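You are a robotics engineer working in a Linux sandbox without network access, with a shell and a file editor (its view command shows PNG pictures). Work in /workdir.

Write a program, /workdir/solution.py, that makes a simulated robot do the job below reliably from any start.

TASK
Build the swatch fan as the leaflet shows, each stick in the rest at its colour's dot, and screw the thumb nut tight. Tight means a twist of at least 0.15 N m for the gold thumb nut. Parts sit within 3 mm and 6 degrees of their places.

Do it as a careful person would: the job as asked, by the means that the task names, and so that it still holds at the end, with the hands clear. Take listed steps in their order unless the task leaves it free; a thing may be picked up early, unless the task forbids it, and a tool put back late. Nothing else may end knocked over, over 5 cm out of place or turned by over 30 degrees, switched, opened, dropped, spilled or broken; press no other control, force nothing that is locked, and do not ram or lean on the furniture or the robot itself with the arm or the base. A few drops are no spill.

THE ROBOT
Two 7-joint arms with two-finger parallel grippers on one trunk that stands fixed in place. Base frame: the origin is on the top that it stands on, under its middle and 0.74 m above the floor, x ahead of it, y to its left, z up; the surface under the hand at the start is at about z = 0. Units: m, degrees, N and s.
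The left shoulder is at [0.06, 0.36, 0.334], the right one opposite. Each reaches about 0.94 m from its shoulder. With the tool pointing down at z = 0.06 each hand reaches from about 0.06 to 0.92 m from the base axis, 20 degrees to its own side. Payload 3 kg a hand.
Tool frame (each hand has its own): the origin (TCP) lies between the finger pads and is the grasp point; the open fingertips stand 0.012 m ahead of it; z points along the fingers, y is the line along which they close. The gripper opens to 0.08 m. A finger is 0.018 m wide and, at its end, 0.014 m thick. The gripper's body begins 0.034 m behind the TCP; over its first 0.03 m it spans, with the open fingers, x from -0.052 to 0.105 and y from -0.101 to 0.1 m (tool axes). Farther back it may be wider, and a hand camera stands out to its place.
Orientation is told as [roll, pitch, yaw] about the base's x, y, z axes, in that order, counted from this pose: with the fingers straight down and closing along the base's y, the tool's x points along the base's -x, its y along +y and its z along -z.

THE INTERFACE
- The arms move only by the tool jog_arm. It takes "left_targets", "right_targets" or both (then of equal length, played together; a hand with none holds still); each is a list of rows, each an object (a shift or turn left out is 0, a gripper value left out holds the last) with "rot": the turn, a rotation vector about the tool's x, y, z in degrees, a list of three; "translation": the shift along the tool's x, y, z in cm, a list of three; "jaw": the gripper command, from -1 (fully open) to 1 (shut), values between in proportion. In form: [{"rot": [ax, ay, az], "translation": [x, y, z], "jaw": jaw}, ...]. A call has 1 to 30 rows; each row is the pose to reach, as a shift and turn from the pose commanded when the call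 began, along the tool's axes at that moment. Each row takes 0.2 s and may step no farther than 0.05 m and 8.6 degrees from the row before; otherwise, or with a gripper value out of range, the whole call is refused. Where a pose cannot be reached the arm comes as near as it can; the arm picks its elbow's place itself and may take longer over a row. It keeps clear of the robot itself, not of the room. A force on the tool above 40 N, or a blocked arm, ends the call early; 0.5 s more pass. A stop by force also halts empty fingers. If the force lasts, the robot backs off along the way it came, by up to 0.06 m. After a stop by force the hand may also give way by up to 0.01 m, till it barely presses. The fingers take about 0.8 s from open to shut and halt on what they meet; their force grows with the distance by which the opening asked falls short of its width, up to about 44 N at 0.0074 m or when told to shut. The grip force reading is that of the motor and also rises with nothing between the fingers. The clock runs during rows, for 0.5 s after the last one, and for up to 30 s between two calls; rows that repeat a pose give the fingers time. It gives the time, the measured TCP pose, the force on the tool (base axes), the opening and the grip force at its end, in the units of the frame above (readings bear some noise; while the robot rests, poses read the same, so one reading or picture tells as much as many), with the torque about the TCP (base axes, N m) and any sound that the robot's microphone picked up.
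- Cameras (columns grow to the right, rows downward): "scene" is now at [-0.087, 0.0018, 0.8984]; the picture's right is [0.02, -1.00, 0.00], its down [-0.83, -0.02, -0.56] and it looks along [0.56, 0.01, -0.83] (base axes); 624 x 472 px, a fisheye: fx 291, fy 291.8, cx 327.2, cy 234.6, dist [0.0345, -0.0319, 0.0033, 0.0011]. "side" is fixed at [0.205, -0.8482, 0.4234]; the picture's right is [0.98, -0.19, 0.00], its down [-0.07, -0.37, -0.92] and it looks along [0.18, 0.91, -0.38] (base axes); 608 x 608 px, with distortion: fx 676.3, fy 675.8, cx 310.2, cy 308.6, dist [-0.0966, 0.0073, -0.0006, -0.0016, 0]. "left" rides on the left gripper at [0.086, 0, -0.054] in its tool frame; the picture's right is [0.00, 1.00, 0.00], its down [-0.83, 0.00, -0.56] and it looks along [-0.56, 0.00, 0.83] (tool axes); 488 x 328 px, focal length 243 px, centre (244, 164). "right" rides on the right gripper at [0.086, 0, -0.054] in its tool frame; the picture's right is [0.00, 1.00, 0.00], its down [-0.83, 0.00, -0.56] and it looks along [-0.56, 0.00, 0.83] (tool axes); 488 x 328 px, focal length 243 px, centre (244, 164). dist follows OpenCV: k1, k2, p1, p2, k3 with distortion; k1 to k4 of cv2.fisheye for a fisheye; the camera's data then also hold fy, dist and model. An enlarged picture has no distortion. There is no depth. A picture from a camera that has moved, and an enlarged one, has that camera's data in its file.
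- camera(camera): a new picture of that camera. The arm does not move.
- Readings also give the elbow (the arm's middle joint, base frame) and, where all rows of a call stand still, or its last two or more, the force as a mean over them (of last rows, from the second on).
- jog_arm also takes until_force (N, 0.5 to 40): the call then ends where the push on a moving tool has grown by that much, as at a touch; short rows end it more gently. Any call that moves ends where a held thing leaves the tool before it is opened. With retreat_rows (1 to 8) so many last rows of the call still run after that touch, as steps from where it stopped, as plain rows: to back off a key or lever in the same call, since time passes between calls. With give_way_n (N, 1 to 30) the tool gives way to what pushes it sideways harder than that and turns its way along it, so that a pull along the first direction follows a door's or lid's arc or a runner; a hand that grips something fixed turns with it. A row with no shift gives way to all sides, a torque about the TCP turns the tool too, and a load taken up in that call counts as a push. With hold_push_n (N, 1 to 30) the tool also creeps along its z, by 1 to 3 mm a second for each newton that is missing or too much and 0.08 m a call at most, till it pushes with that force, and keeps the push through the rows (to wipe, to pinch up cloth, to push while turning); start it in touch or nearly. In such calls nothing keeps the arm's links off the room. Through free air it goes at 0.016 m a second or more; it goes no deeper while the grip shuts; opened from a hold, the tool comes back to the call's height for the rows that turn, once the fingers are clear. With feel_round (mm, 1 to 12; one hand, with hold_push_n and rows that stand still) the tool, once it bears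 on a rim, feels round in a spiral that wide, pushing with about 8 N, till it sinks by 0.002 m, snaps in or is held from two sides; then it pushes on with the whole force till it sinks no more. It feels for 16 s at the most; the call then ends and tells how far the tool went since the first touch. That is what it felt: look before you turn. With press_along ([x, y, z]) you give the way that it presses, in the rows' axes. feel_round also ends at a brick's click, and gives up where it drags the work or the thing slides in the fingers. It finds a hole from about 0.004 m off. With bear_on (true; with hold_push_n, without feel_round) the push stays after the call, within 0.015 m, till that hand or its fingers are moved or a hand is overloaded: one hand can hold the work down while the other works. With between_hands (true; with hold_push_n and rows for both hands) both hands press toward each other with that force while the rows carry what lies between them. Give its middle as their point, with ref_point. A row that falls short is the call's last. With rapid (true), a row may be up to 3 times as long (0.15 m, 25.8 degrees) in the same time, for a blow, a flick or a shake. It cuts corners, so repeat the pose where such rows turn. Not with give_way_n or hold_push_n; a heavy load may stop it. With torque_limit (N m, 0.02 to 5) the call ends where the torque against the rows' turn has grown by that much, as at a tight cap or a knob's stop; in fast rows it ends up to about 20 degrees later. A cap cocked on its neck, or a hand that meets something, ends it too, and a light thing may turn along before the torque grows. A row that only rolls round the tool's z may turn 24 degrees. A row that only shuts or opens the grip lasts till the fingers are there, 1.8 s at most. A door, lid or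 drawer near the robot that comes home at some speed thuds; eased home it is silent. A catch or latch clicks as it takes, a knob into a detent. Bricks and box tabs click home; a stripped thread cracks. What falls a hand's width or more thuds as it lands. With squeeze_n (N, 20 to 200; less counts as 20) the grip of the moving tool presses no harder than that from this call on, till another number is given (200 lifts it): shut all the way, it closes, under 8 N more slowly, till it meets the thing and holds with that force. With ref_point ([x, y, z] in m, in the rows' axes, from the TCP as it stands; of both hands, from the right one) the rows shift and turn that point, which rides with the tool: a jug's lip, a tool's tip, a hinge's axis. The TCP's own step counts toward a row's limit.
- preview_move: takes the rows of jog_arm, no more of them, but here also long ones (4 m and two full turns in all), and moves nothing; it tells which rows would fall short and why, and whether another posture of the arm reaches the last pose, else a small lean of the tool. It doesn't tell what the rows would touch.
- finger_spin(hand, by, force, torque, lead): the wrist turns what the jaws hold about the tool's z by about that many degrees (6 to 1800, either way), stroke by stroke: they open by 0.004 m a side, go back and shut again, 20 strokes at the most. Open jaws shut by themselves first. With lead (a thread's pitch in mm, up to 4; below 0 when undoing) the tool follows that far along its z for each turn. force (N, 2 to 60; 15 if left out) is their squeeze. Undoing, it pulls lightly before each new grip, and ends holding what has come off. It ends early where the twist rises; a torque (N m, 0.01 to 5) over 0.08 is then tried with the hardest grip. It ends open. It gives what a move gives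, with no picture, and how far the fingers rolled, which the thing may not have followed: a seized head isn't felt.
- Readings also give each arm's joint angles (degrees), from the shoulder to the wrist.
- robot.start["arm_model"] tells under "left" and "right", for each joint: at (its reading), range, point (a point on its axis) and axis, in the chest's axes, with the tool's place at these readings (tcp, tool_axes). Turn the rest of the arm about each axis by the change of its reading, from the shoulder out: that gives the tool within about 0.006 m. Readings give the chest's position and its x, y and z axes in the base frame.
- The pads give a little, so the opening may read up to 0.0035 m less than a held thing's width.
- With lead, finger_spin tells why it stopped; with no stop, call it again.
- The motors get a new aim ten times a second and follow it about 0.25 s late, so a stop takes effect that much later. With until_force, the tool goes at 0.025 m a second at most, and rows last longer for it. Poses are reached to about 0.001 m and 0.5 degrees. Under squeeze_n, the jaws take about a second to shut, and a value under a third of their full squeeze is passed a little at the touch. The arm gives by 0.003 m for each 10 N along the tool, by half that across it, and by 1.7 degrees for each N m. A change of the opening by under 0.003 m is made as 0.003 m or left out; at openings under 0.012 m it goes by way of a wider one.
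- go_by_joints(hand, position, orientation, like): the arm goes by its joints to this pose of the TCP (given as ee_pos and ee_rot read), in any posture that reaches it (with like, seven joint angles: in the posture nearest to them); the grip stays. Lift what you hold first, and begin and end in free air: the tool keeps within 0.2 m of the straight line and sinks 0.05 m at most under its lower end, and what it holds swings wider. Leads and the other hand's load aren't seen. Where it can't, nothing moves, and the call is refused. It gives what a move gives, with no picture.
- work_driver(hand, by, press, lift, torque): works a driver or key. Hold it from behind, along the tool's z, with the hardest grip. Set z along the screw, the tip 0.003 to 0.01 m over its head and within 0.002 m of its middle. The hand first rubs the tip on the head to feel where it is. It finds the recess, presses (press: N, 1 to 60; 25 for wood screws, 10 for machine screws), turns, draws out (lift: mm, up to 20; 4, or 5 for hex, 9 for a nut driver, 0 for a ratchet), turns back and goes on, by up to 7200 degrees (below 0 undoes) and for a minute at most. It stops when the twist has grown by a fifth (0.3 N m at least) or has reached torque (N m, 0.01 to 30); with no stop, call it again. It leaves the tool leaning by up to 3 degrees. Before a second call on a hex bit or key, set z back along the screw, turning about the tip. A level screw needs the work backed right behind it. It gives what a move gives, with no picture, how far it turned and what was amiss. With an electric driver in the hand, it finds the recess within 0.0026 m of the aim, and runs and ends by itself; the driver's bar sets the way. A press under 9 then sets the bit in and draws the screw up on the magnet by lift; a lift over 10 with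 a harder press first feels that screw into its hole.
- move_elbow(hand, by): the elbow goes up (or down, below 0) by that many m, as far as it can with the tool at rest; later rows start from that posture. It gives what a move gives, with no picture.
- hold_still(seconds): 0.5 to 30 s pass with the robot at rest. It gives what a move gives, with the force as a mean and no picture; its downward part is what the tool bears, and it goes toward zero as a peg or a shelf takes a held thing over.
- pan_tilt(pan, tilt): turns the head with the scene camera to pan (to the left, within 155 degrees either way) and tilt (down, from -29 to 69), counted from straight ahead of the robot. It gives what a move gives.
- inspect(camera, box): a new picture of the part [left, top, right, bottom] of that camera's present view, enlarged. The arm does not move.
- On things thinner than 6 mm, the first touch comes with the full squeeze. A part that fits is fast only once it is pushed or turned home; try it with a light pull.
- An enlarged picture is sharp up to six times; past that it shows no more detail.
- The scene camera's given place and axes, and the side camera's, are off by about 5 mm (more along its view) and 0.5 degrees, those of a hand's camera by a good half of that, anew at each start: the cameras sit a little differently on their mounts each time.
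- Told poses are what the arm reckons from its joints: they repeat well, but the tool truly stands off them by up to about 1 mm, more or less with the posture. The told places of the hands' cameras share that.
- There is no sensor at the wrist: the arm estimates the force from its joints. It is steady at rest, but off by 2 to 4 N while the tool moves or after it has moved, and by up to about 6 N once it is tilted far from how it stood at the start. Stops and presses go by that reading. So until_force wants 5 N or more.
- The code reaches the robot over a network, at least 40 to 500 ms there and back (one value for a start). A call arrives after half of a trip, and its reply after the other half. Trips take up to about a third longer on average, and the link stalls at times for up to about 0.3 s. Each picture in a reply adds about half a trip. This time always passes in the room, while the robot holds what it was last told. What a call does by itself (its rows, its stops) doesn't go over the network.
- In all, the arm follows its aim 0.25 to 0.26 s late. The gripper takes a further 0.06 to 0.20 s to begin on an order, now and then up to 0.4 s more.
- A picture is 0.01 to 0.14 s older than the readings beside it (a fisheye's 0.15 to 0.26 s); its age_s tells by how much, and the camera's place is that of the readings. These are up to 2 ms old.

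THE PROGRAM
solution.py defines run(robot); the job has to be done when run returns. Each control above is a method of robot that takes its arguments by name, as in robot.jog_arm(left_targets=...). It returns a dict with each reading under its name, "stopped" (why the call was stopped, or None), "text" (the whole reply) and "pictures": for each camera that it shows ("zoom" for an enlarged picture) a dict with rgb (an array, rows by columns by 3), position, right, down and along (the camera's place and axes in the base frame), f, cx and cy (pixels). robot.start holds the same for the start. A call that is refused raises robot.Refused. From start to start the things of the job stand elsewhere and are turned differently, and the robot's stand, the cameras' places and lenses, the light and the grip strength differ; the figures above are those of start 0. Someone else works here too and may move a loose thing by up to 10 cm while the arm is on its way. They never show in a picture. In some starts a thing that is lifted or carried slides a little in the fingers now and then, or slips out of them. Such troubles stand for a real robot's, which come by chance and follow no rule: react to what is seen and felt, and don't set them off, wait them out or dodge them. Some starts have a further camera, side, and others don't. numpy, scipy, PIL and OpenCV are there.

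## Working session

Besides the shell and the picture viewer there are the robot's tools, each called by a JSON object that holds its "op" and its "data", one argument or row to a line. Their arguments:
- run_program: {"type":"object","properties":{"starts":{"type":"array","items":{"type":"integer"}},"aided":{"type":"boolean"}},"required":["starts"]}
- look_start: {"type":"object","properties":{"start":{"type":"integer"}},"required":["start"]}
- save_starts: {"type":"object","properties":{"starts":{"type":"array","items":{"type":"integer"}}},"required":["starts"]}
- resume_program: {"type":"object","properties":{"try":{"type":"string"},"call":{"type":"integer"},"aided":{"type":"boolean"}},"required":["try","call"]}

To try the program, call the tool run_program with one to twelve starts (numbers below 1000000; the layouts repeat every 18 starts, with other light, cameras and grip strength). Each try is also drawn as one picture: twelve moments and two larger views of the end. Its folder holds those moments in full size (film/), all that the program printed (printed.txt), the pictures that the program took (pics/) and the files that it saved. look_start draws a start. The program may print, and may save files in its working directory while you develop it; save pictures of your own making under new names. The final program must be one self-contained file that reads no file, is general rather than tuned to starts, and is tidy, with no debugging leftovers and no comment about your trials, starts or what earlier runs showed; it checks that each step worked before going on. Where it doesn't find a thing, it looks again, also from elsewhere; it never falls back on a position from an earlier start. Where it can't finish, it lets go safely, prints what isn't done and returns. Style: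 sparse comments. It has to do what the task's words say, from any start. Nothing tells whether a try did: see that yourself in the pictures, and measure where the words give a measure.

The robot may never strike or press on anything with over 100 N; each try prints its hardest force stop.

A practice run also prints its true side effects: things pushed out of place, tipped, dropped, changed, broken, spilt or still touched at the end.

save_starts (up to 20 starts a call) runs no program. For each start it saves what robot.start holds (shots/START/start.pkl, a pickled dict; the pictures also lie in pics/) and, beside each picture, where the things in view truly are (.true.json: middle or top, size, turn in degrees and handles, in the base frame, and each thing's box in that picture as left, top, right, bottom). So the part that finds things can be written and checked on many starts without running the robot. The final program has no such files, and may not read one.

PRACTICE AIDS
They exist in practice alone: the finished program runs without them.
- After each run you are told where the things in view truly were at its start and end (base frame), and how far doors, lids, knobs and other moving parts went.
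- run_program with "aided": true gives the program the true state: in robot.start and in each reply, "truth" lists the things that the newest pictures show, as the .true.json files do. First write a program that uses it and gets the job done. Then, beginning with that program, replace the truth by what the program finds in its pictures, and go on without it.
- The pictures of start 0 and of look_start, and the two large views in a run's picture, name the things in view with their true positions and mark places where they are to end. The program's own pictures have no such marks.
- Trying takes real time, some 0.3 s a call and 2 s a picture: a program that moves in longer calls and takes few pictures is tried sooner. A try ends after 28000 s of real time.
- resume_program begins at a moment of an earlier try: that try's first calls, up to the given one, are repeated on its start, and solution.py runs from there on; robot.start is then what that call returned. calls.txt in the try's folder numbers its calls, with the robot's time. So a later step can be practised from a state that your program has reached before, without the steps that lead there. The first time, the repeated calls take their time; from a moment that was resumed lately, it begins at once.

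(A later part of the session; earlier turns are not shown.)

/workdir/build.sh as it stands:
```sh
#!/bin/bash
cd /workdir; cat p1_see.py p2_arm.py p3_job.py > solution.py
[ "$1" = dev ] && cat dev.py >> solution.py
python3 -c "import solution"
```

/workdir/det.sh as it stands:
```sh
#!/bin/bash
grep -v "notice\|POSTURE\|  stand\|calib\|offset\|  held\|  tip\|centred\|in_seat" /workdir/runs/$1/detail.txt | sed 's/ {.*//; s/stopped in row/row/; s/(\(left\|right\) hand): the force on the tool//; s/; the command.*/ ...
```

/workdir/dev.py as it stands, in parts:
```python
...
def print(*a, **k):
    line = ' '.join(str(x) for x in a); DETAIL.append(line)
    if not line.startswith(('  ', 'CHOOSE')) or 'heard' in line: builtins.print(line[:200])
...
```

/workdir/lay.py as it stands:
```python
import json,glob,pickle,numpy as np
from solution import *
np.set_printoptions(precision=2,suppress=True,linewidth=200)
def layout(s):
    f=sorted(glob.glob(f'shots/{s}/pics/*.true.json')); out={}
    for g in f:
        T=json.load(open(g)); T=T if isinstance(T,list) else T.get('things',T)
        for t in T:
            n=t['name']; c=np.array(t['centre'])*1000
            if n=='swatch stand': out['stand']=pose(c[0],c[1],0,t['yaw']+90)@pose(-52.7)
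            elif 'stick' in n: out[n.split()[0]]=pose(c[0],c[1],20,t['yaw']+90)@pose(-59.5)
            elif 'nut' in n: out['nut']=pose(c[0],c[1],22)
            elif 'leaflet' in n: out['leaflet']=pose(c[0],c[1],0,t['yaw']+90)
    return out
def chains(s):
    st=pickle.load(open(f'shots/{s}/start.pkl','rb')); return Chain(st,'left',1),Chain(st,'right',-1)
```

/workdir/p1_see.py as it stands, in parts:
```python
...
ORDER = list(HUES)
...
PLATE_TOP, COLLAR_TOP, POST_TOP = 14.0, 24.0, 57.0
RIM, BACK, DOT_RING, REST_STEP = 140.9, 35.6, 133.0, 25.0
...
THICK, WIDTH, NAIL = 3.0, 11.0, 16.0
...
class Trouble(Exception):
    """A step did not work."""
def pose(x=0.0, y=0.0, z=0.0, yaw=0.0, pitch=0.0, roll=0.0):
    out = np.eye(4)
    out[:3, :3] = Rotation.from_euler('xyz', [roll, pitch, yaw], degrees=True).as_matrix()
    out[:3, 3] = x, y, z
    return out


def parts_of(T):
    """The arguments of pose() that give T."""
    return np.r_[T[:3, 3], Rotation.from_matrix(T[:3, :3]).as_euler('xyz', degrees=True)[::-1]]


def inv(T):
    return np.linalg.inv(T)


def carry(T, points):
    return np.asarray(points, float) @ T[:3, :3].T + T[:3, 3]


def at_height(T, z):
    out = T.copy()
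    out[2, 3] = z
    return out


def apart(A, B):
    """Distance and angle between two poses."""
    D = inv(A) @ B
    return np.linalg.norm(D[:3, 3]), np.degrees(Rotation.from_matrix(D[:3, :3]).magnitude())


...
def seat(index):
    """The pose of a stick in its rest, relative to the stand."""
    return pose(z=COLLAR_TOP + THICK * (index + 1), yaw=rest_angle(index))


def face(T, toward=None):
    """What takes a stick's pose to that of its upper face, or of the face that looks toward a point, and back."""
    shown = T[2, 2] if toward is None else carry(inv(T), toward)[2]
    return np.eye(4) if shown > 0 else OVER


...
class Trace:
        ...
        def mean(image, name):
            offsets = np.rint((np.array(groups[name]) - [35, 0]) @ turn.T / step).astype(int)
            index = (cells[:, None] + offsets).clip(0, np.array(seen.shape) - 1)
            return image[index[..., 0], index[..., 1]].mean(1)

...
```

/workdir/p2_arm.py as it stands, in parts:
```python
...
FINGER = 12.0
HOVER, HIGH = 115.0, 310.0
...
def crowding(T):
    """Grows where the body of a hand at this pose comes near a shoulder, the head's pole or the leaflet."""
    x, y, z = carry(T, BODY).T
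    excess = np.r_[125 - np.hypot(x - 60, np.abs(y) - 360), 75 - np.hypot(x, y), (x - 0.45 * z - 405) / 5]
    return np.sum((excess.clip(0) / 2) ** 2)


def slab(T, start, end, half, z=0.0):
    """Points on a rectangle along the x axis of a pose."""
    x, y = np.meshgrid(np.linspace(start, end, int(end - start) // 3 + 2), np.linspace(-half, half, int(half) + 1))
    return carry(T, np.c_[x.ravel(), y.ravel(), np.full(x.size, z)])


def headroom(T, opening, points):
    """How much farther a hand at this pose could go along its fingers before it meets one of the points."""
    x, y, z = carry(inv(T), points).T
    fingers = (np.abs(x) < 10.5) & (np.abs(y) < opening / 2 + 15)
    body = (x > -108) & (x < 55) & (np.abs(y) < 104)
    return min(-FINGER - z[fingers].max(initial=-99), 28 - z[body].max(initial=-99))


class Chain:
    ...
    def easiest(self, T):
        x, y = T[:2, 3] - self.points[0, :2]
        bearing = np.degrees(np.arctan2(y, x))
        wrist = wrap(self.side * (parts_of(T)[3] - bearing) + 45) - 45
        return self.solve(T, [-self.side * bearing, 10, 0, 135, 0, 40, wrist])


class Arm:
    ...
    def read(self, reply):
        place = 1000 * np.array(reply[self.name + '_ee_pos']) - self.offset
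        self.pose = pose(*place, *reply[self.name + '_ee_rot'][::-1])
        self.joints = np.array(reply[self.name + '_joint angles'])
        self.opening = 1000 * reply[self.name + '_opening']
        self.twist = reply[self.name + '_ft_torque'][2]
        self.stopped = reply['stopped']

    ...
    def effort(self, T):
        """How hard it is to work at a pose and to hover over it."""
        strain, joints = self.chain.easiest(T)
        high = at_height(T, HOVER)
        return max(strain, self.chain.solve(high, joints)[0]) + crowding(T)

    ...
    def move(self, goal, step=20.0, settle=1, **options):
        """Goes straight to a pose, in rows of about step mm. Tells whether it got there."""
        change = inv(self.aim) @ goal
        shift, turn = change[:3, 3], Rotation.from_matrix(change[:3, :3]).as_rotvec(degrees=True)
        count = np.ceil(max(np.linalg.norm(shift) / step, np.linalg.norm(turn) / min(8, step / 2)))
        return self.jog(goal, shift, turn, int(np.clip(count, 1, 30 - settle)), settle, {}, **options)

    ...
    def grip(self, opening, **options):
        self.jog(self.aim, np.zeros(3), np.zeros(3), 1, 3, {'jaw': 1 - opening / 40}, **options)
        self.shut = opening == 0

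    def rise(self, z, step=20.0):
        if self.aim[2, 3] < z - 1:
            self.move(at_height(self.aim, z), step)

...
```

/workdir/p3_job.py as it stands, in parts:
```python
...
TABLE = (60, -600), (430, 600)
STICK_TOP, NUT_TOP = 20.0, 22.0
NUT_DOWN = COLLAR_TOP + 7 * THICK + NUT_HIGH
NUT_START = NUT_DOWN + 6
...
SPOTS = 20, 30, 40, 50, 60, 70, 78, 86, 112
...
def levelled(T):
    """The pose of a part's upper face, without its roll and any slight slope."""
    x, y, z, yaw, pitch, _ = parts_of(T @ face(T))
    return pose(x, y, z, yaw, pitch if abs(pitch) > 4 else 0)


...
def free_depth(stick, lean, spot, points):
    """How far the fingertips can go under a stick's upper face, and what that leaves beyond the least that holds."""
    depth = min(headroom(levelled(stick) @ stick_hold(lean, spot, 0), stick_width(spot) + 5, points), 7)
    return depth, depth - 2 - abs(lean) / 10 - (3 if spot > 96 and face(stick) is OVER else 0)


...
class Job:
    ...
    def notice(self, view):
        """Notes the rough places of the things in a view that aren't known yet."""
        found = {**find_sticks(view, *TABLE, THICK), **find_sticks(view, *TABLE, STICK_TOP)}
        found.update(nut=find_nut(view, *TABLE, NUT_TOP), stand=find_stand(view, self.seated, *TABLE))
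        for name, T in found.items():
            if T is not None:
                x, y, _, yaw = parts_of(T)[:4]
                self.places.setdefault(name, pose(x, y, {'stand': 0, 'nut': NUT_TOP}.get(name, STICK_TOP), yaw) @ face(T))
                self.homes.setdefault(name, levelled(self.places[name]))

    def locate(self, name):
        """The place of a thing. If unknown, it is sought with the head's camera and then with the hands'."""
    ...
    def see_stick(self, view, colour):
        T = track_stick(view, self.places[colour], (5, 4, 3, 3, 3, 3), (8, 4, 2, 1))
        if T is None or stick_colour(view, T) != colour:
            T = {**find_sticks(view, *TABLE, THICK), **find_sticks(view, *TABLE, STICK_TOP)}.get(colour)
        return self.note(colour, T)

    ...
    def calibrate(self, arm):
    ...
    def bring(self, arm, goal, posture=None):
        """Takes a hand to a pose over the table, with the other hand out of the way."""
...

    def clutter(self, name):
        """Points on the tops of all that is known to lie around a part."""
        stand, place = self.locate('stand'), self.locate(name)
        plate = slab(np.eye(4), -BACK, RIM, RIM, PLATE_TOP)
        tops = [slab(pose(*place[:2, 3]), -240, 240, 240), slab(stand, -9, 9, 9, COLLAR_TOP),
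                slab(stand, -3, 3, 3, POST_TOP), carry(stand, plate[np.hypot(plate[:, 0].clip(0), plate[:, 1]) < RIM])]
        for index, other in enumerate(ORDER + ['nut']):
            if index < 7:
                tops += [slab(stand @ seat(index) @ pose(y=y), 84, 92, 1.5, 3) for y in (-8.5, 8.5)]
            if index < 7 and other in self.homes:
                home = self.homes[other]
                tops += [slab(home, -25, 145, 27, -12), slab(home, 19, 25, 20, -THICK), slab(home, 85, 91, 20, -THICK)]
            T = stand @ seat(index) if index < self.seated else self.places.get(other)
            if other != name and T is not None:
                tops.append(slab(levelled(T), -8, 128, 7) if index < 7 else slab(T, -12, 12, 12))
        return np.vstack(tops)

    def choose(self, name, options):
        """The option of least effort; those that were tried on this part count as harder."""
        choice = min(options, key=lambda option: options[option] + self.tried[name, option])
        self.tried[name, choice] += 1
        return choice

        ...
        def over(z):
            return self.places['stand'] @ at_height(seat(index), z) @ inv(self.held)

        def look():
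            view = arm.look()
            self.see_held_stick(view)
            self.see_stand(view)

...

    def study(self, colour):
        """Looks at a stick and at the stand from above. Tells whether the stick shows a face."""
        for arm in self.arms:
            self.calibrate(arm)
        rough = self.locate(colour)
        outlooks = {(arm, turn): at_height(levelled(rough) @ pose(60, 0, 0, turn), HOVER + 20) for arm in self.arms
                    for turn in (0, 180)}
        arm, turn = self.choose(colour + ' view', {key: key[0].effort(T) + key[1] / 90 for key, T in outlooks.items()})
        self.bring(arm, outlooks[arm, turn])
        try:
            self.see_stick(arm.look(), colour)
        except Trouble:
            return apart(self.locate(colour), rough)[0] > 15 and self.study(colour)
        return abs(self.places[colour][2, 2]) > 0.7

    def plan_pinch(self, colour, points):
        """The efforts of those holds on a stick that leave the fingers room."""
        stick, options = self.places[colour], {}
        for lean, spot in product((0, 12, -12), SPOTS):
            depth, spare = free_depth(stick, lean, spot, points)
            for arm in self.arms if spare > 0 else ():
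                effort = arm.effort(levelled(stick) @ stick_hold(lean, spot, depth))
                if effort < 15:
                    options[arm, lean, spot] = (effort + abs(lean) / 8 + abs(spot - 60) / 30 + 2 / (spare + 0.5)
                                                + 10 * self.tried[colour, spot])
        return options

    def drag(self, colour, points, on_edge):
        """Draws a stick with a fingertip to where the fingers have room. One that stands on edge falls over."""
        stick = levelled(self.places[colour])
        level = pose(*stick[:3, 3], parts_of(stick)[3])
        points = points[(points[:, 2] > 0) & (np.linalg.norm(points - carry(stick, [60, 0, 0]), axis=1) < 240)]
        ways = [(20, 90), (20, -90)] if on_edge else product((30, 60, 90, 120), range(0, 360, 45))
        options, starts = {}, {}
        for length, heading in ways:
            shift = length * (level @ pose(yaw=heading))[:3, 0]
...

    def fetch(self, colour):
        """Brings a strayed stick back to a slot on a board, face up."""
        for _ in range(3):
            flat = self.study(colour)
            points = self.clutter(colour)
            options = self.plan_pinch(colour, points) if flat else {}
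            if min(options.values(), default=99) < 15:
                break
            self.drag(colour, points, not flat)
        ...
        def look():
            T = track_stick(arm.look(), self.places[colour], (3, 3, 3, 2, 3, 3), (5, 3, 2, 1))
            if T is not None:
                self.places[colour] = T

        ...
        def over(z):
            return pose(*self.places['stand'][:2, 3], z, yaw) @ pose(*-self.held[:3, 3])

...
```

```bash
cd /workdir && ./det.sh 027_start8 | head -60
```

```text
CHOOSE purple view right 0
   stick 40 [240.7  219.27   3.69  -0.51   0.93   3.38]
CHOOSE purple drag right 0/180/60/180
  # 41 jog_arm right 117.6 [0.31, 0.199, 0.1353] [0.0, 0.0, -0.8]  F [0.4, 0.1, -0.4] 0.0 33.5 
  # 44 jog_arm right 126.9 [0.2407, 0.219, 0.0404] [-0.1, -0.1, 179.5]  F [0.3, -0.9, -0.1] 0.0 34.1 
  # 45 jog_arm right 130.1 [0.2404, 0.2194, 0.0199] [-0.1, -0.1, 179.5]  F [-0.4, -0.9, 0.6] 0.0 34.0 row 13  changed by as much as was asked
  # 46 jog_arm right 134.0 [0.1819, 0.2208, 0.0197] [-0.3, 0.1, 179.4]  F [5.0, 0.5, 4.0] 0.0 33.7 
  # 47 jog_arm right 137.2 [0.1813, 0.2197, 0.113] [-0.1, -0.1, 179.5]  F [0.5, 0.4, 0.1] 0.0 33.9 
dragged 47
CHOOSE purple view right 0
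   stick 61 [233.61 216.     3.16  -9.63   0.44   5.66]
CHOOSE purple drag right 90/0/60/0
  # 62 jog_arm right 166.5 [0.3019, 0.186, 0.1351] [0.1, -0.1, -9.7]  F [1.1, -1.6, 0.4] 0.0 34.4 
  # 64 jog_arm right 171.2 [0.3224, 0.2008, 0.0405] [0.1, -0.1, -9.7]  F [1.1, 0.1, 0.6] 0.0 34.5 
  # 65 jog_arm right 173.8 [0.3225, 0.2009, 0.0258] [0.0, -0.1, -9.7]  F [0.6, -1.1, 0.3] 0.0 33.9 row 10  changed by as much as was asked
  # 66 jog_arm right 177.8 [0.3811, 0.1911, 0.0119] [0.0, 0.0, -9.7]  F [-4.1, -4.3, 7.6] 0.0 34.0 
  # SHORT 66 right [381.4  191.17  25.8   -9.7   -0.1   -0.  ] [380.84 191.41  11.9   -9.7    0.     0.  ] [ 60.3  44.1  -0.5 104.5   0.7  31.4  69. ]
  # 67 jog_arm right 181.1 [0.3815, 0.1907, 0.1115] [0.1, -0.1, -9.7]  F [0.8, -1.2, -0.6] 0.0 34.4 
dragged 67
CHOOSE purple view right 180
   stick 81 [233.01 217.2    0.09  -8.56   2.47  -1.18]
CHOOSE purple drag right 0/180/90/225
  # 82 jog_arm right 211.4 [0.3039, 0.1873, 0.1347] [0.2, -0.2, 171.1]  F [1.9, -0.8, -0.8] 0.0 34.1 
  # 84 jog_arm right 216.3 [0.2336, 0.2171, 0.0374] [0.1, -0.2, 171.4]  F [1.1, -0.4, 0.0] 0.0 33.6 
  # 85 jog_arm right 219.1 [0.2336, 0.2172, 0.0198] [0.1, -0.2, 171.4]  F [0.8, -1.2, 0.0] 0.0 34.0 row 11  changed by as much as was asked
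  # 86 jog_arm right 224.4 [0.163, 0.1647, 0.0121] [-0.1, 0.1, 171.3]  F [6.5, 1.8, 6.0] 0.0 33.7 
  # SHORT 86 right [160.94 164.05  19.8  171.4   -0.2    0.1 ] [162.74 165.01  12.1  171.3    0.1   -0.1 ] [ 75.9  33.1   2.4 127.6  -4.3  19.2 -89.3]
  # 87 jog_arm right 227.8 [0.1612, 0.1634, 0.1122] [0.1, 0.0, 171.3]  F [-0.5, -0.1, -1.5] 0.0 33.5 
dragged 87
purple: the fingers have no room round the purple stick
  # 88 jog_arm right 229.7 [0.1612, 0.1635, 0.1121] [0.1, 0.0, 171.3]  F [-0.5, 0.0, -1.5] 0.01 0.0 
CHOOSE purple view right 0
   stick 102 [230.67 209.12   2.63  -9.5    0.24  -4.02]
CHOOSE purple drag right 60/180/90/135
  # 103 jog_arm right 258.7 [0.2993, 0.1791, 0.1345] [-0.1, 0.1, -9.6]  F [0.0, 0.0, 0.6] 0.0 33.8 
  # 106 jog_arm right 268.4 [0.2902, 0.199, 0.0392] [-0.1, 0.1, 170.5]  F [-0.1, 1.2, -0.2] 0.0 33.7 
  # 107 jog_arm right 271.3 [0.29, 0.199, 0.0199] [-0.1, 0.1, 170.5]  F [0.4, 0.6, 1.4] 0.0 34.0 row 12  changed by as much as was asked
  # 108 jog_arm right 276.6 [0.2391, 0.2712, 0.0198] [-0.1, 0.1, 170.4]  F [2.4, -5.1, 5.7] 0.0 34.2 
  # 109 jog_arm right 280.2 [0.2377, 0.2721, 0.1128] [-0.1, 0.1, 170.5]  F [0.6, 1.0, -0.1] 0.0 33.7 
dragged 109
CHOOSE purple view right 0
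   stick 123 [230.13 208.58   3.3   -9.47   0.6    3.77]
CHOOSE purple drag right 60/0/120/45
  # 124 jog_arm right 308.0 [0.2996, 0.1794, 0.1346] [-0.2, 0.1, -9.6]  F [0.8, -0.8, -0.4] 0.0 33.9 
  # 126 jog_arm right 312.7 [0.2898, 0.1986, 0.04] [-0.2, 0.1, -9.6]  F [0.2, -1.7, -0.2] 0.0 34.3 
  # 127 jog_arm right 316.3 [0.2897, 0.1988, 0.0148] [-0.2, 0.1, -9.7]  F [0.2, -0.4, -0.1] 0.0 33.7 row 15  changed by as much as was asked
  # 128 jog_arm right 322.9 [0.3866, 0.2688, 0.015] [0.0, 0.1, -9.6]  F [-1.8, -0.4, 4.6] 0.0 34.2 
  # 129 jog_arm right 326.3 [0.3864, 0.2684, 0.1119] [-0.1, 0.1, -9.6]  F [1.7, -1.1, 0.3] 0.0 34.1 
dragged 129
CHOOSE purple view left 0
   stick 143 [324.4  281.67   4.28 -12.87   1.48   0.88]
CHOOSE purple drag right 0/90/30/90
  # 144 jog_arm right 354.1 [0.5704, -0.3605, 0.3297] [-0.1, 0.2, 0.0]  F [0.7, 0.4, 0.4] 0.0 33.8 
  # 153 jog_arm right 371.3 [0.3246, 0.2815, 0.0413] [-0.2, 0.0, 77.2]  F [1.2, -0.7, -0.1] 0.0 33.6 
  # 154 jog_arm right 375.3 [0.3251, 0.2818, 0.015] [-0.2, 0.1, 77.2]  F [1.1, 0.2, -0.8] 0.0 34.3 row 17  changed by as much as was asked
  # 155 jog_arm right 377.6 [0.3314, 0.3106, 0.0149] [-0.1, 0.1, 77.1]  F [-0.9, -1.3, 6.6] 0.0 33.8 
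  # 156 jog_arm right 381.0 [0.3317, 0.3105, 0.1132] [-0.2, 0.0, 77.2]  F [-0.1, -0.2, -1.1] 0.0 33.8 
dragged 156
purple: the fingers have no room round the purple stick
  # 157 jog_arm right 382.5 [0.3317, 0.3105, 0.1131] [-0.2, 0.0, 77.2]  F [-0.3, -0.1, -1.1] 0.01 0.0 
```

```bash
cd /workdir && ./build.sh && cat > an21.py <<'E'
from lay import *
for s in range(18):
    L=layout(s)
    print(s, 'stand',parts_of(L['stand'])[[0,1,3]].round(), *[ (n[:2], parts_of(inv(L[r])@L[n])[[0,1,3]].round(1).tolist()) for r,ns in (('purple',('yellow','red','green')),('blue',('orange','teal','nut'))) for n in ns if n in L and r in L], parts_of(L['purple'])[[0,1,3]].round(), parts_of(L['blue'])[[0,1,3]].round())
E
python3 an21.py | tr -d "',()"
```

```text
0 stand [244. -38.  -2.] ye [0.5 -42.0 0.0] re [-0.5 42.0 0.0] gr [-0.9 83.9 0.0] or [0.5 42.0 -0.0] te [-0.5 -42.0 -0.0] nu [54.4 -84.2 2.0] [292. 225. -13.] [ 240. -282.   -2.]
1 stand [250.  25.  94.] ye [0.2 -42.8 -0.0] re [0.0 41.8 -0.0] gr [0.1 83.5 -0.0] or [0.2 42.0 0.0] te [0.8 -42.1 0.0] nu [56.1 -83.9 -3.0] [245. 300. -11.] [ 231. -192.    3.]
2 stand [ 257.   -0. -112.] ye [1.0 -42.0 0.0] re [0.0 42.0 0.0] gr [0.0 84.0 0.0] or [0.0 42.0 0.0] te [0.0 -42.0 0.0] nu [55.5 -84.0 0.0] [238. 199.   0.] [ 250. -289.    0.]
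3 stand [264. -48.   6.] ye [0.2 -42.0 -0.0] re [-0.1 41.0 -0.0] gr [-0.3 83.1 -0.0] or [0.7 42.0 -0.0] te [0.3 -42.0 -0.0] nu [48.1 -77.8 -1.0] [265. 214.  -3.] [ 226. -304.    1.]
4 stand [282. -56.   6.] ye [0.1 -42.1 -0.0] re [-0.1 42.1 -0.0] gr [-0.1 84.2 -0.0] or [0.5 42.0 -0.0] te [-0.5 -42.0 -0.0] nu [54.4 -84.2 2.0] [235. 212.   4.] [ 249. -293.   -2.]
5 stand [269. 118.  -3.] ye [-0.3 -42.0 0.0] re [0.3 42.0 0.0] gr [0.5 84.0 0.0] or [0.7 42.0 -0.0] te [0.3 -42.0 -0.0] nu [55.0 -83.9 -1.0] [280. 359.  -1.] [ 240. -133.    1.]
6 stand [133.   2.  -4.] ye [-0.3 -42.2 0.0] re [0.3 42.2 0.0] gr [0.6 84.4 0.0] or [0.1 42.1 0.0] te [-0.1 -42.1 0.0] nu [55.3 -83.5 4.0] [190. 245.  -5.] [ 216. -239.   -4.]
7 stand [ 325.  115. -166.] ye [0.3 -41.0 -0.0] re [-0.3 42.0 -0.0] gr [-0.5 84.0 -0.0] or [0.0 42.0 0.0] te [0.0 -42.0 0.0] nu [55.5 -84.0 0.0] [260. 347.   1.] [ 250. -139.    0.]
8 stand [267.  60.   5.] ye [0.0 -42.0 0.0] re [0.0 42.0 0.0] gr [0.0 84.0 0.0] or [0.0 42.0 0.0] te [1.0 -42.0 0.0] nu [13.5 -92.0 0.0] [250. 299.   0.] [ 248. -203.    0.]
9 stand [215. -13.  76.] ye [-0.5 -42.0 -0.0] re [-0.5 42.0 -0.0] gr [0.1 84.1 -0.0] or [-0.5 42.0 -0.0] te [-0.5 -42.0 -0.0] nu [54.4 -84.2 2.0] [251. 255.  -2.] [ 217. -245.   -2.]
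10 stand [237. -36.  99.] ye [0.2 -42.0 -0.0] re [-0.1 41.0 -0.0] gr [0.6 83.1 -0.0] or [-0.5 42.0 -0.0] te [-0.5 -42.0 -0.0] nu [32.5 -86.0 2.0] [194. 234.  -3.] [ 201. -234.   -2.]
11 stand [241. -50.   4.] ye [0.5 -42.0 -0.0] re [0.5 42.0 -0.0] gr [0.1 84.1 -0.0] or [0.2 42.0 0.0] te [-0.2 -42.0 0.0] nu [17.0 -84.9 -3.0] [242. 215.  -2.] [ 246. -286.    3.]
12 stand [243.  -5.   9.] ye [-0.1 -42.1 0.0] re [0.1 42.1 0.0] gr [0.1 84.2 0.0] or [0.3 42.0 0.0] te [-0.3 -42.0 0.0] nu [54.9 -83.1 1.0] [276. 260.  -4.] [ 216. -238.   -1.]
13 stand [273. -30.   0.] ye [-0.2 -42.0 0.0] re [0.2 42.0 0.0] gr [0.4 84.1 0.0] or [-0.1 42.1 -0.0] te [0.1 -42.1 -0.0] nu [55.6 -83.9 -4.0] [256. 202.   3.] [ 264. -292.    4.]
14 stand [222. -40.  -8.] ye [-0.1 -42.4 -0.0] re [0.2 41.4 -0.0] gr [0.3 83.9 -0.0] or [-0.1 42.1 -0.0] te [1.1 -42.2 -0.0] nu [56.6 -84.0 -4.0] [190. 218.  -8.] [ 182. -296.    4.]
15 stand [218.   5.  -2.] ye [-0.4 -42.2 -0.0] re [-0.7 41.3 -0.0] gr [-0.3 83.5 -0.0] or [0.3 42.0 0.0] te [-0.3 -42.0 0.0] nu [55.0 -84.1 1.0] [201. 254.   6.] [ 208. -242.   -1.]
16 stand [ 261.  -11. -105.] ye [0.3 -42.6 0.0] re [0.5 41.4 0.0] gr [1.1 83.9 0.0] or [-0.0 41.3 -0.0] te [-0.8 -42.4 -0.0] nu [54.7 -84.2 7.0] [282. 193.   9.] [ 248. -285.   -7.]
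17 stand [206.  54. -65.] ye [0.5 -42.0 0.0] re [-0.5 42.0 0.0] gr [-0.9 83.9 0.0] or [-0.5 42.0 0.0] te [-0.5 -42.0 0.0] nu [55.6 -83.9 -2.0] [260. 262. -13.] [ 221. -237.    2.]
```

```bash
cd /workdir && cat > ed1.py <<'E'
import re
s=open('p3_job.py').read()
def sub(a,b,cnt=1):
    global s
    assert s.count(a)>=1,a
    s=s.replace(a,b,cnt)
def between(a,b,new):
    global s
    i=s.index(a); j=s.index(b,i); s=s[:i]+new+s[j:]
sub("STICK_TOP, NUT_TOP = 20.0, 22.0\n","STICK_TOP, NUT_TOP, SLOT = 20.0, 22.0, 42.0\n")
sub("""                self.homes.setdefault(name, levelled(self.places[name]))
""","""                if name != 'stand':
                    self.homes.setdefault(name, levelled(self.places[name]))
""")
between("    def clutter(self, name):","    def choose(",'''    def slot(self, name):
        """A part's slot on its board, in line with a stick there, at best one that was seen from close by."""
        home = self.homes[name]
        near = min((other for other in ORDER if other in self.homes),
                   key=lambda other: (apart(self.homes[other], home)[0] > 4 * SLOT, other not in self.handled))
        return self.homes[near] @ pose(y=SLOT * round((inv(self.homes[near]) @ home)[1, 3] / SLOT))

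    def clutter(self, name):
        """Points on the tops of all that is known to lie around a part."""
        stand, place = self.locate('stand'), self.locate(name)
        plate = slab(np.eye(4), -BACK, RIM, RIM, PLATE_TOP)
        tops = [slab(pose(*place[:2, 3]), -240, 240, 240), slab(stand, -9, 9, 9, COLLAR_TOP),
                slab(stand, -3, 3, 3, POST_TOP), carry(stand, plate[np.hypot(plate[:, 0].clip(0), plate[:, 1]) < RIM])]
        tops += [slab(stand @ seat(index) @ pose(y=y), 84, 92, 1.5, 3) for index in range(7) for y in (-8.5, 8.5)]
        for other in self.homes:
            tops.append(slab(self.slot(other), -25, 145, 27, -12))
            tops += [slab(self.slot(other), x - 3, x + 3, 20, -THICK) for x in (22, 88) if other != 'nut']
        for index, other in enumerate(ORDER + ['nut']):
            T = stand @ seat(index) if index < self.seated else self.places.get(other)
            if other != name and T is not None:
                tops.append(slab(levelled(T), -8, 128, 7) if index < 7 else slab(T, -12, 12, 12))
        return np.vstack(tops)

''')
between("    def study(self, colour):","    def plan_pinch(",'''    def study(self, colour):
        """Looks at a stick from above. Tells whether it shows a face."""
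        for arm in self.arms:
            self.calibrate(arm)
        for _ in range(3):
            rough = levelled(self.locate(colour))
            outlooks = {(arm, turn): at_height(rough @ pose(60, 0, 0, turn), HOVER + 20)
                        for arm in self.arms for turn in (0, 180)}
            arm, turn = self.choose(colour + ' view', {
                (arm, turn): arm.effort(T) + turn / 90 for (arm, turn), T in outlooks.items()})
            self.bring(arm, outlooks[arm, turn])
            with suppress(Trouble):
                return abs(self.see_stick(arm.look(), colour)[2, 2]) > 0.7
            if apart(self.locate(colour), rough)[0] < 15:
                return False
        raise Trouble(f'the {colour} stick is not seen from close by')

''')
between("    def drag(self, colour, points, on_edge):","    def fetch(",'''    def plan_drag(self, colour, points, on_edge):
        """A hand, where it touches a stick, and the shift that takes the stick to where the fingers have room."""
        stick = levelled(self.places[colour])
        yaw, ends = parts_of(stick)[3], carry(stick, [[-8, 0, 0], [128, 0, 0]])
        points = points[(points[:, 2] > 0) & (np.linalg.norm(points - ends.mean(0), axis=1) < 240)]
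        touches = {(spot, aside, turn): pose(*carry(stick, [spot, aside, 0]), yaw + turn) @ pose(z=FINGER)
                   for spot, aside, turn in product((0, 30, 60, 90, 112), (0, 8, -8), range(0, 360, 90))}
        touches = {key: T for key, T in touches.items() if headroom(T, 0, points) >= 0}
        options, shifts = {}, {}
        for way in ((20, 90), (20, -90)) if on_edge else product((30, 60, 90, 120), range(0, 360, 45)):
            length, heading = way
            shift = shifts[way] = length * pose(yaw=yaw + heading)[:3, 0]
            along = [points - part * shift for part in np.linspace(0, 1, length // 10 + 1)]
            x, y, z = carry(inv(stick), np.vstack(along)).T
            snags = np.sum((x > -8) & (x < 128) & (np.abs(y) < 6) & (z > -2) & (z < 12))
            cramped = not on_edge and max(free_depth(stick, 0, spot, along[-1])[1] for spot in SPOTS[:-1]) < 0.5
            if (ends + shift)[:, 0].max() > max(TABLE[1][0] - 30, ends[:, 0].max()):
                continue
            for touch, T in touches.items():
                if all(headroom(T, 0, near) >= 0 for near in along):
                    pull = (touch[0] - 60) / 60 * np.cos(np.radians(heading))
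                    options[touch, way] = (crowding(T) + crowding(pose(*shift) @ T) + 20 * cramped + min(snags / 10, 15)
                                           + length / 60 + abs(touch[1]) / 8 - pull + 3 * self.tried[colour, way[1:]])
        if not options:
            raise Trouble(f'no fingertip reaches the {colour} stick')
        arm, touch, way = self.choose(colour + ' drag', {
            (arm, touch, way): options[touch, way] + arm.effort(touches[touch])
            for arm in self.arms for touch, way in sorted(options, key=options.get)[:16]})
        self.tried[colour, way[1:]] += 1
        return arm, touches[touch], shifts[way]

    def drag(self, colour, points, on_edge):
        """Draws a stick aside with a fingertip. One that stands on edge falls over."""
        arm, touch, shift = self.plan_drag(colour, points, on_edge)
        arm.grip(0)
        self.bring(arm, at_height(touch, HOVER), arm.chain.easiest(touch)[1])
        arm.move(pose(z=25) @ touch, 5, until_force=7)
        arm.move(pose(z=-25) @ touch, 2, until_force=6)
        if headroom(arm.pose, 0, points) < 1.5 or arm.pose[2, 3] > touch[2, 3] + (WIDTH if on_edge else 4):
            raise Trouble(f'the fingertip did not land on the {colour} stick')
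        arm.move(pose(*shift) @ arm.aim, 4, hold_push_n=5)
        arm.aim = arm.pose
        arm.rise(HOVER, 8)
        self.places[colour] = pose(*shift) @ self.places[colour]

''')
open('p3_job.py','w').write(s)
E
python3 ed1.py && python3 mkresume.py 026_start8:purple && grep -h "TEST DROP" runs/026_start*/detail.txt | head -50
```

```text
026_start8 purple call 40 t 56.6
TEST DROP purple call 36 0.41 [228. 142. 110.  62.]
TEST DROP blue call 93 0.41 [ 253. -150.  102.   61.]
TEST DROP teal call 148 0.78 [273. -56. 105.  94.]
TEST DROP purple call 39 0.75 [239. -12. 111. 131.]
TEST DROP purple call 34 0.66 [245.  81. 110.  54.]
TEST DROP blue call 117 0.88 [242. -38. 108.  51.]
TEST DROP teal call 190 0.6 [ 236. -124.  110.   20.]
TEST DROP green call 321 1.0 [244.  -3. 110.   9.]
TEST DROP yellow call 386 0.57 [269.  95. 110. -10.]
TEST DROP orange call 493 0.35 [ 227. -128.  110.  -15.]
TEST DROP purple call 35 0.33 [281. 129. 110.  -4.]
TEST DROP blue call 109 0.84 [261. -57. 110. -48.]
TEST DROP teal call 169 0.05 [ 241. -314.  110.  -11.]
TEST DROP green call 230 0.35 [279. 204. 107. -31.]
TEST DROP yellow call 397 0.26 [278. 133. 110. -28.]
TEST DROP orange call 481 0.71 [ 260.  -47.  111. -113.]
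TEST DROP purple call 40 0.66 [228. 129. 110.   2.]
TEST DROP blue call 112 0.14 [ 220. -199.  111.   -0.]
TEST DROP teal call 209 0.24 [ 222. -206.  110.   -8.]
TEST DROP green call 269 0.56 [286. 182. 108. -43.]
TEST DROP yellow call 424 0.41 [246. 162. 107. -45.]
TEST DROP purple call 37 0.95 [256.   9. 110. -36.]
TEST DROP blue call 201 0.86 [256. -42. 110. -54.]
TEST DROP teal call 280 0.42 [ 251. -197.  111.  -36.]
TEST DROP green call 377 0.77 [287.  91. 105. -86.]
TEST DROP purple call 39 0.4 [249. 201. 110.  32.]
TEST DROP purple call 39 0.8 [218.  16. 110. 121.]
TEST DROP blue call 101 0.19 [ 221. -228.  107.   22.]
TEST DROP teal call 161 0.68 [ 257. -123.  106.   69.]
TEST DROP green call 315 0.43 [235. 202. 111.  31.]
TEST DROP yellow call 437 0.89 [218.  12. 111.  46.]
```

```bash
cd /workdir && python3 mkresume.py 026_start8:purple 026_start12:orange 026_start2:green 026_start9:yellow 026_start16:orange 026_start16:green 026_start17:yellow 026_start17:blue 026_start17:green 026_start1:teal 026_start10:purple
```

```text
026_start8 purple call 40 t 56.6
026_start12 orange call 494 t 764.6
026_start2 green call 378 t 626.9
026_start9 yellow call 436 t 712.6
026_start16 orange call 482 t 763.8
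026_start16 green call 231 t 343.4
026_start17 yellow call 425 t 675.9
026_start17 blue call 113 t 175.2
026_start17 green call 270 t 413.6
026_start1 teal call 149 t 237.8
026_start10 purple call 40 t 75.9
```

{"op": "resume_program", "data": {
  "try": "026_start8",
  "call": 40
}}

```text
start 8: the program ran to its end; ended at 339 s after 144 calls; force stops 0; side effects: none; picture: runs/030_start8/film.png
truly, at the start (base frame, m): swatch stand middle [0.319, 0.065, 0.028], turned -85.0 degrees; purple display stick middle [0.309, 0.299, 0.019], turned -90.0 degrees; blue display stick middle [0.307, -0.203, 0.019], turned -90.0 degrees; teal display stick middle [0.308, -0.245, 0.019], turned -90.0 degrees; green display stick middle [0.309, 0.383, 0.019], turned -90.0 degrees; yellow display stick middle [0.309, 0.257, 0.019], turned -90.0 degrees; orange display stick middle [0.307, -0.161, 0.019], turned -90.0 degrees; red display stick middle [0.309, 0.341, 0.019], turned -90.0 degrees; gold thumb nut middle [0.261, -0.295, 0.015], turned 104.0 degrees; swatch fan leaflet middle [0.58, 0.119, 0.133], turned -77.0 degrees; parts board middle [0.31, 0.32, 0.009], turned -90.0 degrees
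truly, at the end (base frame, m): swatch stand middle [0.32, 0.063, 0.028], turned -85.0 degrees; purple display stick middle [0.277, 0.116, 0.026], turned -10.0 degrees; blue display stick middle [0.307, -0.203, 0.019], turned -90.0 degrees; teal display stick middle [0.308, -0.245, 0.019], turned -90.0 degrees; green display stick middle [0.311, 0.386, 0.019], turned -91.0 degrees; yellow display stick middle [0.309, 0.26, 0.019], turned -91.0 degrees; orange display stick middle [0.307, -0.161, 0.019], turned -90.0 degrees; red display stick middle [0.31, 0.344, 0.019], turned -91.0 degrees; gold thumb nut middle [0.261, -0.295, 0.015], turned 104.0 degrees; parts board middle [0.311, 0.324, 0.009], turned -91.0 degrees; swatch fan leaflet middle [0.58, 0.119, 0.133], turned -77.0 degrees; parts board middle [0.308, -0.224, 0.009], turned -90.0 degrees; purple towel middle [0.368, 0.564, 0.023], its own corners [[0.29, 0.628, 0.003], [0.362, 0.511, 0.002], [0.479, 0.507, 0.003], [0.334, 0.646, 0.011]], 25% lying open
dragged 46
purple: the fingers did not get round the purple stick
dragged 63
dragged 71
dragged 79
purple: the fingers have no room round the purple stick
dragged 88
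dragged 96
put back 113
END t None calls 144
```

```bash
cd /workdir && ./det.sh 030_start8 | head -90
```

```text
CHOOSE purple view right 0
   stick 40 [240.71 219.26   3.39  -0.51   0.56   3.31]
CHOOSE purple drag right (112, 0, 90)/(60, 180)
  # 41 jog_arm right 115.9 [0.31, 0.1986, 0.1349] [-0.2, 0.1, -0.5]  F [0.3, -1.3, -0.2] 0.0 33.5 
  # 43 jog_arm right 122.7 [0.3529, 0.2185, 0.04] [0.0, 0.1, 89.3]  F [0.8, -0.3, -0.2] 0.0 34.7 
  # 44 jog_arm right 126.3 [0.3526, 0.2185, 0.016] [0.0, 0.1, 89.3]  F [0.4, -2.1, 1.1] 0.0 34.5 row 15  changed by as much as was asked
  # 45 jog_arm right 130.3 [0.2938, 0.2195, 0.0161] [-0.1, -0.1, 89.3]  F [1.9, -0.5, 5.2] 0.0 34.2 
  # 46 jog_arm right 133.6 [0.293, 0.2191, 0.1126] [0.0, 0.1, 89.3]  F [0.1, -0.5, -0.5] 0.0 33.8 
dragged 46
CHOOSE purple view right 0
   stick 48 [181.18 219.98   3.1   -0.57   0.3    2.75]
CHOOSE purple right 0/20
  # 49 jog_arm right 138.9 [0.2405, 0.2191, 0.1344] [0.1, 0.0, -0.4]  F [1.2, -0.3, -0.4] 0.0161 0.1 
  # 52 jog_arm right 143.5 [0.2019, 0.2194, 0.0453] [0.1, 0.0, -0.4]  F [0.9, 0.1, -0.4] 0.0161 0.1 
  # 54 jog_arm right 149.3 [0.2018, 0.2199, 0.0121] [0.1, 0.0, -0.4]  F [1.6, 0.7, 0.9] 0.0161 0.0 row 25  changed by as much as was asked
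purple: the fingers did not get round the purple stick
  # 55 jog_arm right 154.2 [0.2016, 0.2197, 0.1148] [0.1, 0.0, -0.4]  F [0.5, -0.5, 0.1] 0.0161 0.0 
CHOOSE purple view right 0
   stick 57 [181.41 219.65   1.28  -0.62  -0.53   0.79]
CHOOSE purple drag right (0, 0, 90)/(30, 225)
  # 58 jog_arm right 158.9 [0.242, 0.2194, 0.135] [0.1, 0.0, -0.4]  F [-0.6, -0.3, 0.1] 0.0 34.2 
  # 60 jog_arm right 165.9 [0.1807, 0.2198, 0.038] [0.0, 0.0, 89.5]  F [0.1, -0.3, 0.6] 0.0 34.5 
  # 61 jog_arm right 169.3 [0.1816, 0.2203, 0.0152] [0.0, 0.0, 89.5]  F [0.5, -1.5, 0.3] 0.0 33.7 row 14  changed by as much as was asked
  # 62 jog_arm right 171.7 [0.1601, 0.1995, 0.0149] [-0.1, -0.1, 89.5]  F [2.4, 0.8, 6.1] 0.0 34.6 
  # 63 jog_arm right 175.0 [0.1599, 0.1989, 0.1127] [0.0, 0.0, 89.5]  F [1.1, -0.4, 1.4] 0.0 34.0 
dragged 63
CHOOSE purple view right 180
   stick 65 [160.37 204.41  -0.06   3.3    3.3   -0.69]
CHOOSE purple drag right (30, 0, 180)/(30, 270)
  # 66 jog_arm right 182.0 [0.2196, 0.1983, 0.1346] [0.1, -0.1, 179.2]  F [0.8, -0.1, -1.0] 0.0 33.9 
  # 68 jog_arm right 186.8 [0.1899, 0.2064, 0.037] [0.1, -0.1, -176.7]  F [-0.3, -1.1, -0.4] 0.0 34.2 
  # 69 jog_arm right 190.1 [0.1906, 0.206, 0.0149] [0.1, -0.1, -176.7]  F [0.8, -0.1, 0.6] 0.0 33.9 row 14  changed by as much as was asked
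  # 70 jog_arm right 192.5 [0.1917, 0.1775, 0.0146] [-0.2, -0.1, -176.6]  F [-0.1, 1.5, 4.1] 0.0 34.6 
  # 71 jog_arm right 195.8 [0.1916, 0.1763, 0.113] [0.0, -0.1, -176.7]  F [-0.6, -0.1, -1.0] 0.0 33.8 
dragged 71
CHOOSE purple view right 180
   stick 73 [161.08 186.34   1.05  18.54   2.89  -3.68]
CHOOSE purple drag right (0, 0, 90)/(30, 180)
  # 74 jog_arm right 201.4 [0.2216, 0.178, 0.1351] [0.1, -0.1, -176.7]  F [0.8, -0.2, -0.6] 0.0 33.7 
  # 76 jog_arm right 208.0 [0.1609, 0.1863, 0.0384] [0.0, -0.1, 108.7]  F [0.2, -0.8, 0.7] 0.0 34.2 
  # 77 jog_arm right 211.4 [0.1609, 0.1868, 0.0149] [0.0, -0.1, 108.7]  F [0.1, -0.4, -0.4] 0.0 33.8 row 15  changed by as much as was asked
  # 78 jog_arm right 213.8 [0.1332, 0.1784, 0.0151] [-0.1, -0.2, 108.7]  F [1.9, -0.5, 5.6] 0.0 34.1 
  # 79 jog_arm right 217.2 [0.1325, 0.1766, 0.1124] [0.0, -0.1, 108.7]  F [0.3, -0.2, 1.0] 0.0 34.1 
dragged 79
purple: the fingers have no room round the purple stick
  # 80 jog_arm right 218.7 [0.1326, 0.1767, 0.1124] [0.0, -0.1, 108.7]  F [0.3, 0.0, 0.9] 0.01 0.1 
CHOOSE purple view right 0
   stick 82 [136.19 178.76   1.93  17.82  -0.08  -3.12]
CHOOSE purple drag right (30, 0, 90)/(30, 315)
  # 83 jog_arm right 226.1 [0.1895, 0.1959, 0.1345] [-0.1, -0.1, 18.5]  F [-0.4, -0.6, 0.0] 0.0 33.8 
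  # 85 jog_arm right 232.9 [0.1644, 0.1882, 0.0393] [0.2, 0.0, 107.7]  F [0.5, -1.1, -1.3] 0.0 34.3 
  # 86 jog_arm right 236.3 [0.1644, 0.1884, 0.0151] [0.2, 0.0, 107.7]  F [-0.9, -1.1, -0.6] 0.0 34.2 row 14  changed by as much as was asked
  # 87 jog_arm right 238.7 [0.1902, 0.1753, 0.0149] [0.2, -0.2, 107.8]  F [-3.1, 1.6, 4.3] 0.0 33.9 
  # 88 jog_arm right 242.1 [0.1913, 0.1739, 0.113] [0.2, 0.0, 107.7]  F [-0.2, -0.4, -0.7] 0.0 33.5 
dragged 88
CHOOSE purple view right 180
   stick 90 [154.86 160.86   0.51  34.53   2.51  -2.19]
CHOOSE purple drag right (30, 0, 90)/(30, 225)
  # 91 jog_arm right 249.6 [0.2199, 0.1831, 0.1349] [-0.1, -0.1, -162.3]  F [-0.4, 0.0, -0.4] 0.0 34.2 
  # 93 jog_arm right 256.1 [0.1792, 0.1775, 0.0377] [-0.2, -0.1, 124.7]  F [0.5, -1.0, -0.6] 0.0 34.1 
  # 94 jog_arm right 259.4 [0.1798, 0.1782, 0.015] [-0.2, -0.1, 124.7]  F [1.2, -0.1, 0.4] 0.0 34.1 row 13  changed by as much as was asked
  # 95 jog_arm right 261.7 [0.1741, 0.1499, 0.015] [-0.3, -0.3, 124.7]  F [1.4, 1.4, 5.0] 0.0 34.0 
  # 96 jog_arm right 265.1 [0.174, 0.1488, 0.1125] [-0.2, -0.1, 124.7]  F [0.8, 0.5, 0.3] 0.0 33.5 
dragged 96
CHOOSE purple view right 0
   stick 98 [153.48 134.28   3.01  47.56   0.54  -0.19]
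CHOOSE purple right 0/60
  # 99 jog_arm right 270.7 [0.1989, 0.1654, 0.135] [0.2, 0.0, 34.8]  F [-0.8, 0.5, -1.6] 0.0161 0.0 
  # 102 jog_arm right 275.4 [0.1942, 0.1786, 0.0471] [0.1, 0.1, 47.5]  F [-0.7, 0.3, -0.4] 0.0161 0.0 
  # 104 jog_arm right 281.3 [0.1941, 0.1785, 0.012] [0.1, 0.1, 47.5]  F [0.9, -0.2, -0.4] 0.0161 0.1 
  # 105 jog_arm right 282.9 [0.194, 0.1779, 0.012] [0.1, 0.1, 47.5]  F [0.8, -0.3, -0.1] 0.0097 44.0 
  # 106 jog_arm right 285.1 [0.194, 0.1782, 0.0518] [0.1, 0.1, 47.5]  F [0.4, -0.3, 0.0] 0.0097 44.0 
   pinch 106 9.700000000000001 44.0
  # 107 jog_arm right 286.7 [0.1934, 0.1785, 0.1152] [0.1, 0.1, 47.5]  F [1.5, -0.8, -0.4] 0.0097 43.8 
  # 110 jog_arm right 292.3 [0.3097, 0.2991, 0.0594] [-0.1, -0.1, 0.2]  F [0.8, -0.3, -0.9] 0.0097 43.9 
  # 111 jog_arm right 296.1 [0.3098, 0.2987, 0.0296] [0.0, -0.1, 0.2]  F [0.4, -0.3, 0.1] 0.0097 44.1 
  # 112 jog_arm right 297.6 [0.3097, 0.2987, 0.0296] [0.0, -0.1, 0.2]  F [0.5, -0.4, 0.1] 0.0177 0.0 
  # 113 jog_arm right 300.6 [0.3092, 0.2988, 0.115] [0.0, -0.1, 0.2]  F [0.8, 0.1, -0.8] 0.0177 0.0 
put back 113
CHOOSE purple right 0
  # 114 jog_arm right 302.5 [0.3092, 0.2988, 0.1148] [0.0, -0.1, 0.2]  F [0.7, 0.1, -0.8] 0.0207 0.0 
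   stick 116 [249.52 299.45  20.1    0.09   0.76  -0.32]
  # 117 jog_arm right 305.1 [0.3194, 0.2994, 0.0538] [0.0, -0.1, 0.2]  F [0.9, -0.7, 0.0] 0.0207 0.0 
   stick 118 [249.37 299.17  19.32   0.15   0.03  -0.52]
  # 119 jog_arm right 308.1 [0.3195, 0.2995, 0.0236] [0.0, -0.1, 0.2]  F [-0.1, -0.3, 0.5] 0.0207 0.0 
   stick 120 [249.27 299.36  19.26   0.11  -0.01  -0.05]
  # 121 jog_arm right 309.8 [0.3195, 0.2995, 0.0236] [0.0, -0.1, 0.2]  F [-0.3, -0.3, 0.7] 0.01 44.4 
  # 122 jog_arm right 312.0 [0.3195, 0.2994, 0.0629] [-0.1, -0.1, 0.2]  F [-0.4, -0.8, -0.1] 0.01 44.0 
   pinch 122 10.0 44.0
  # 124 jog_arm right 313.4 [0.3194, 0.2993, 0.1152] [-0.1, 0.0, 0.2]  F [0.7, -0.2, -0.2] 0.01 43.9 
```

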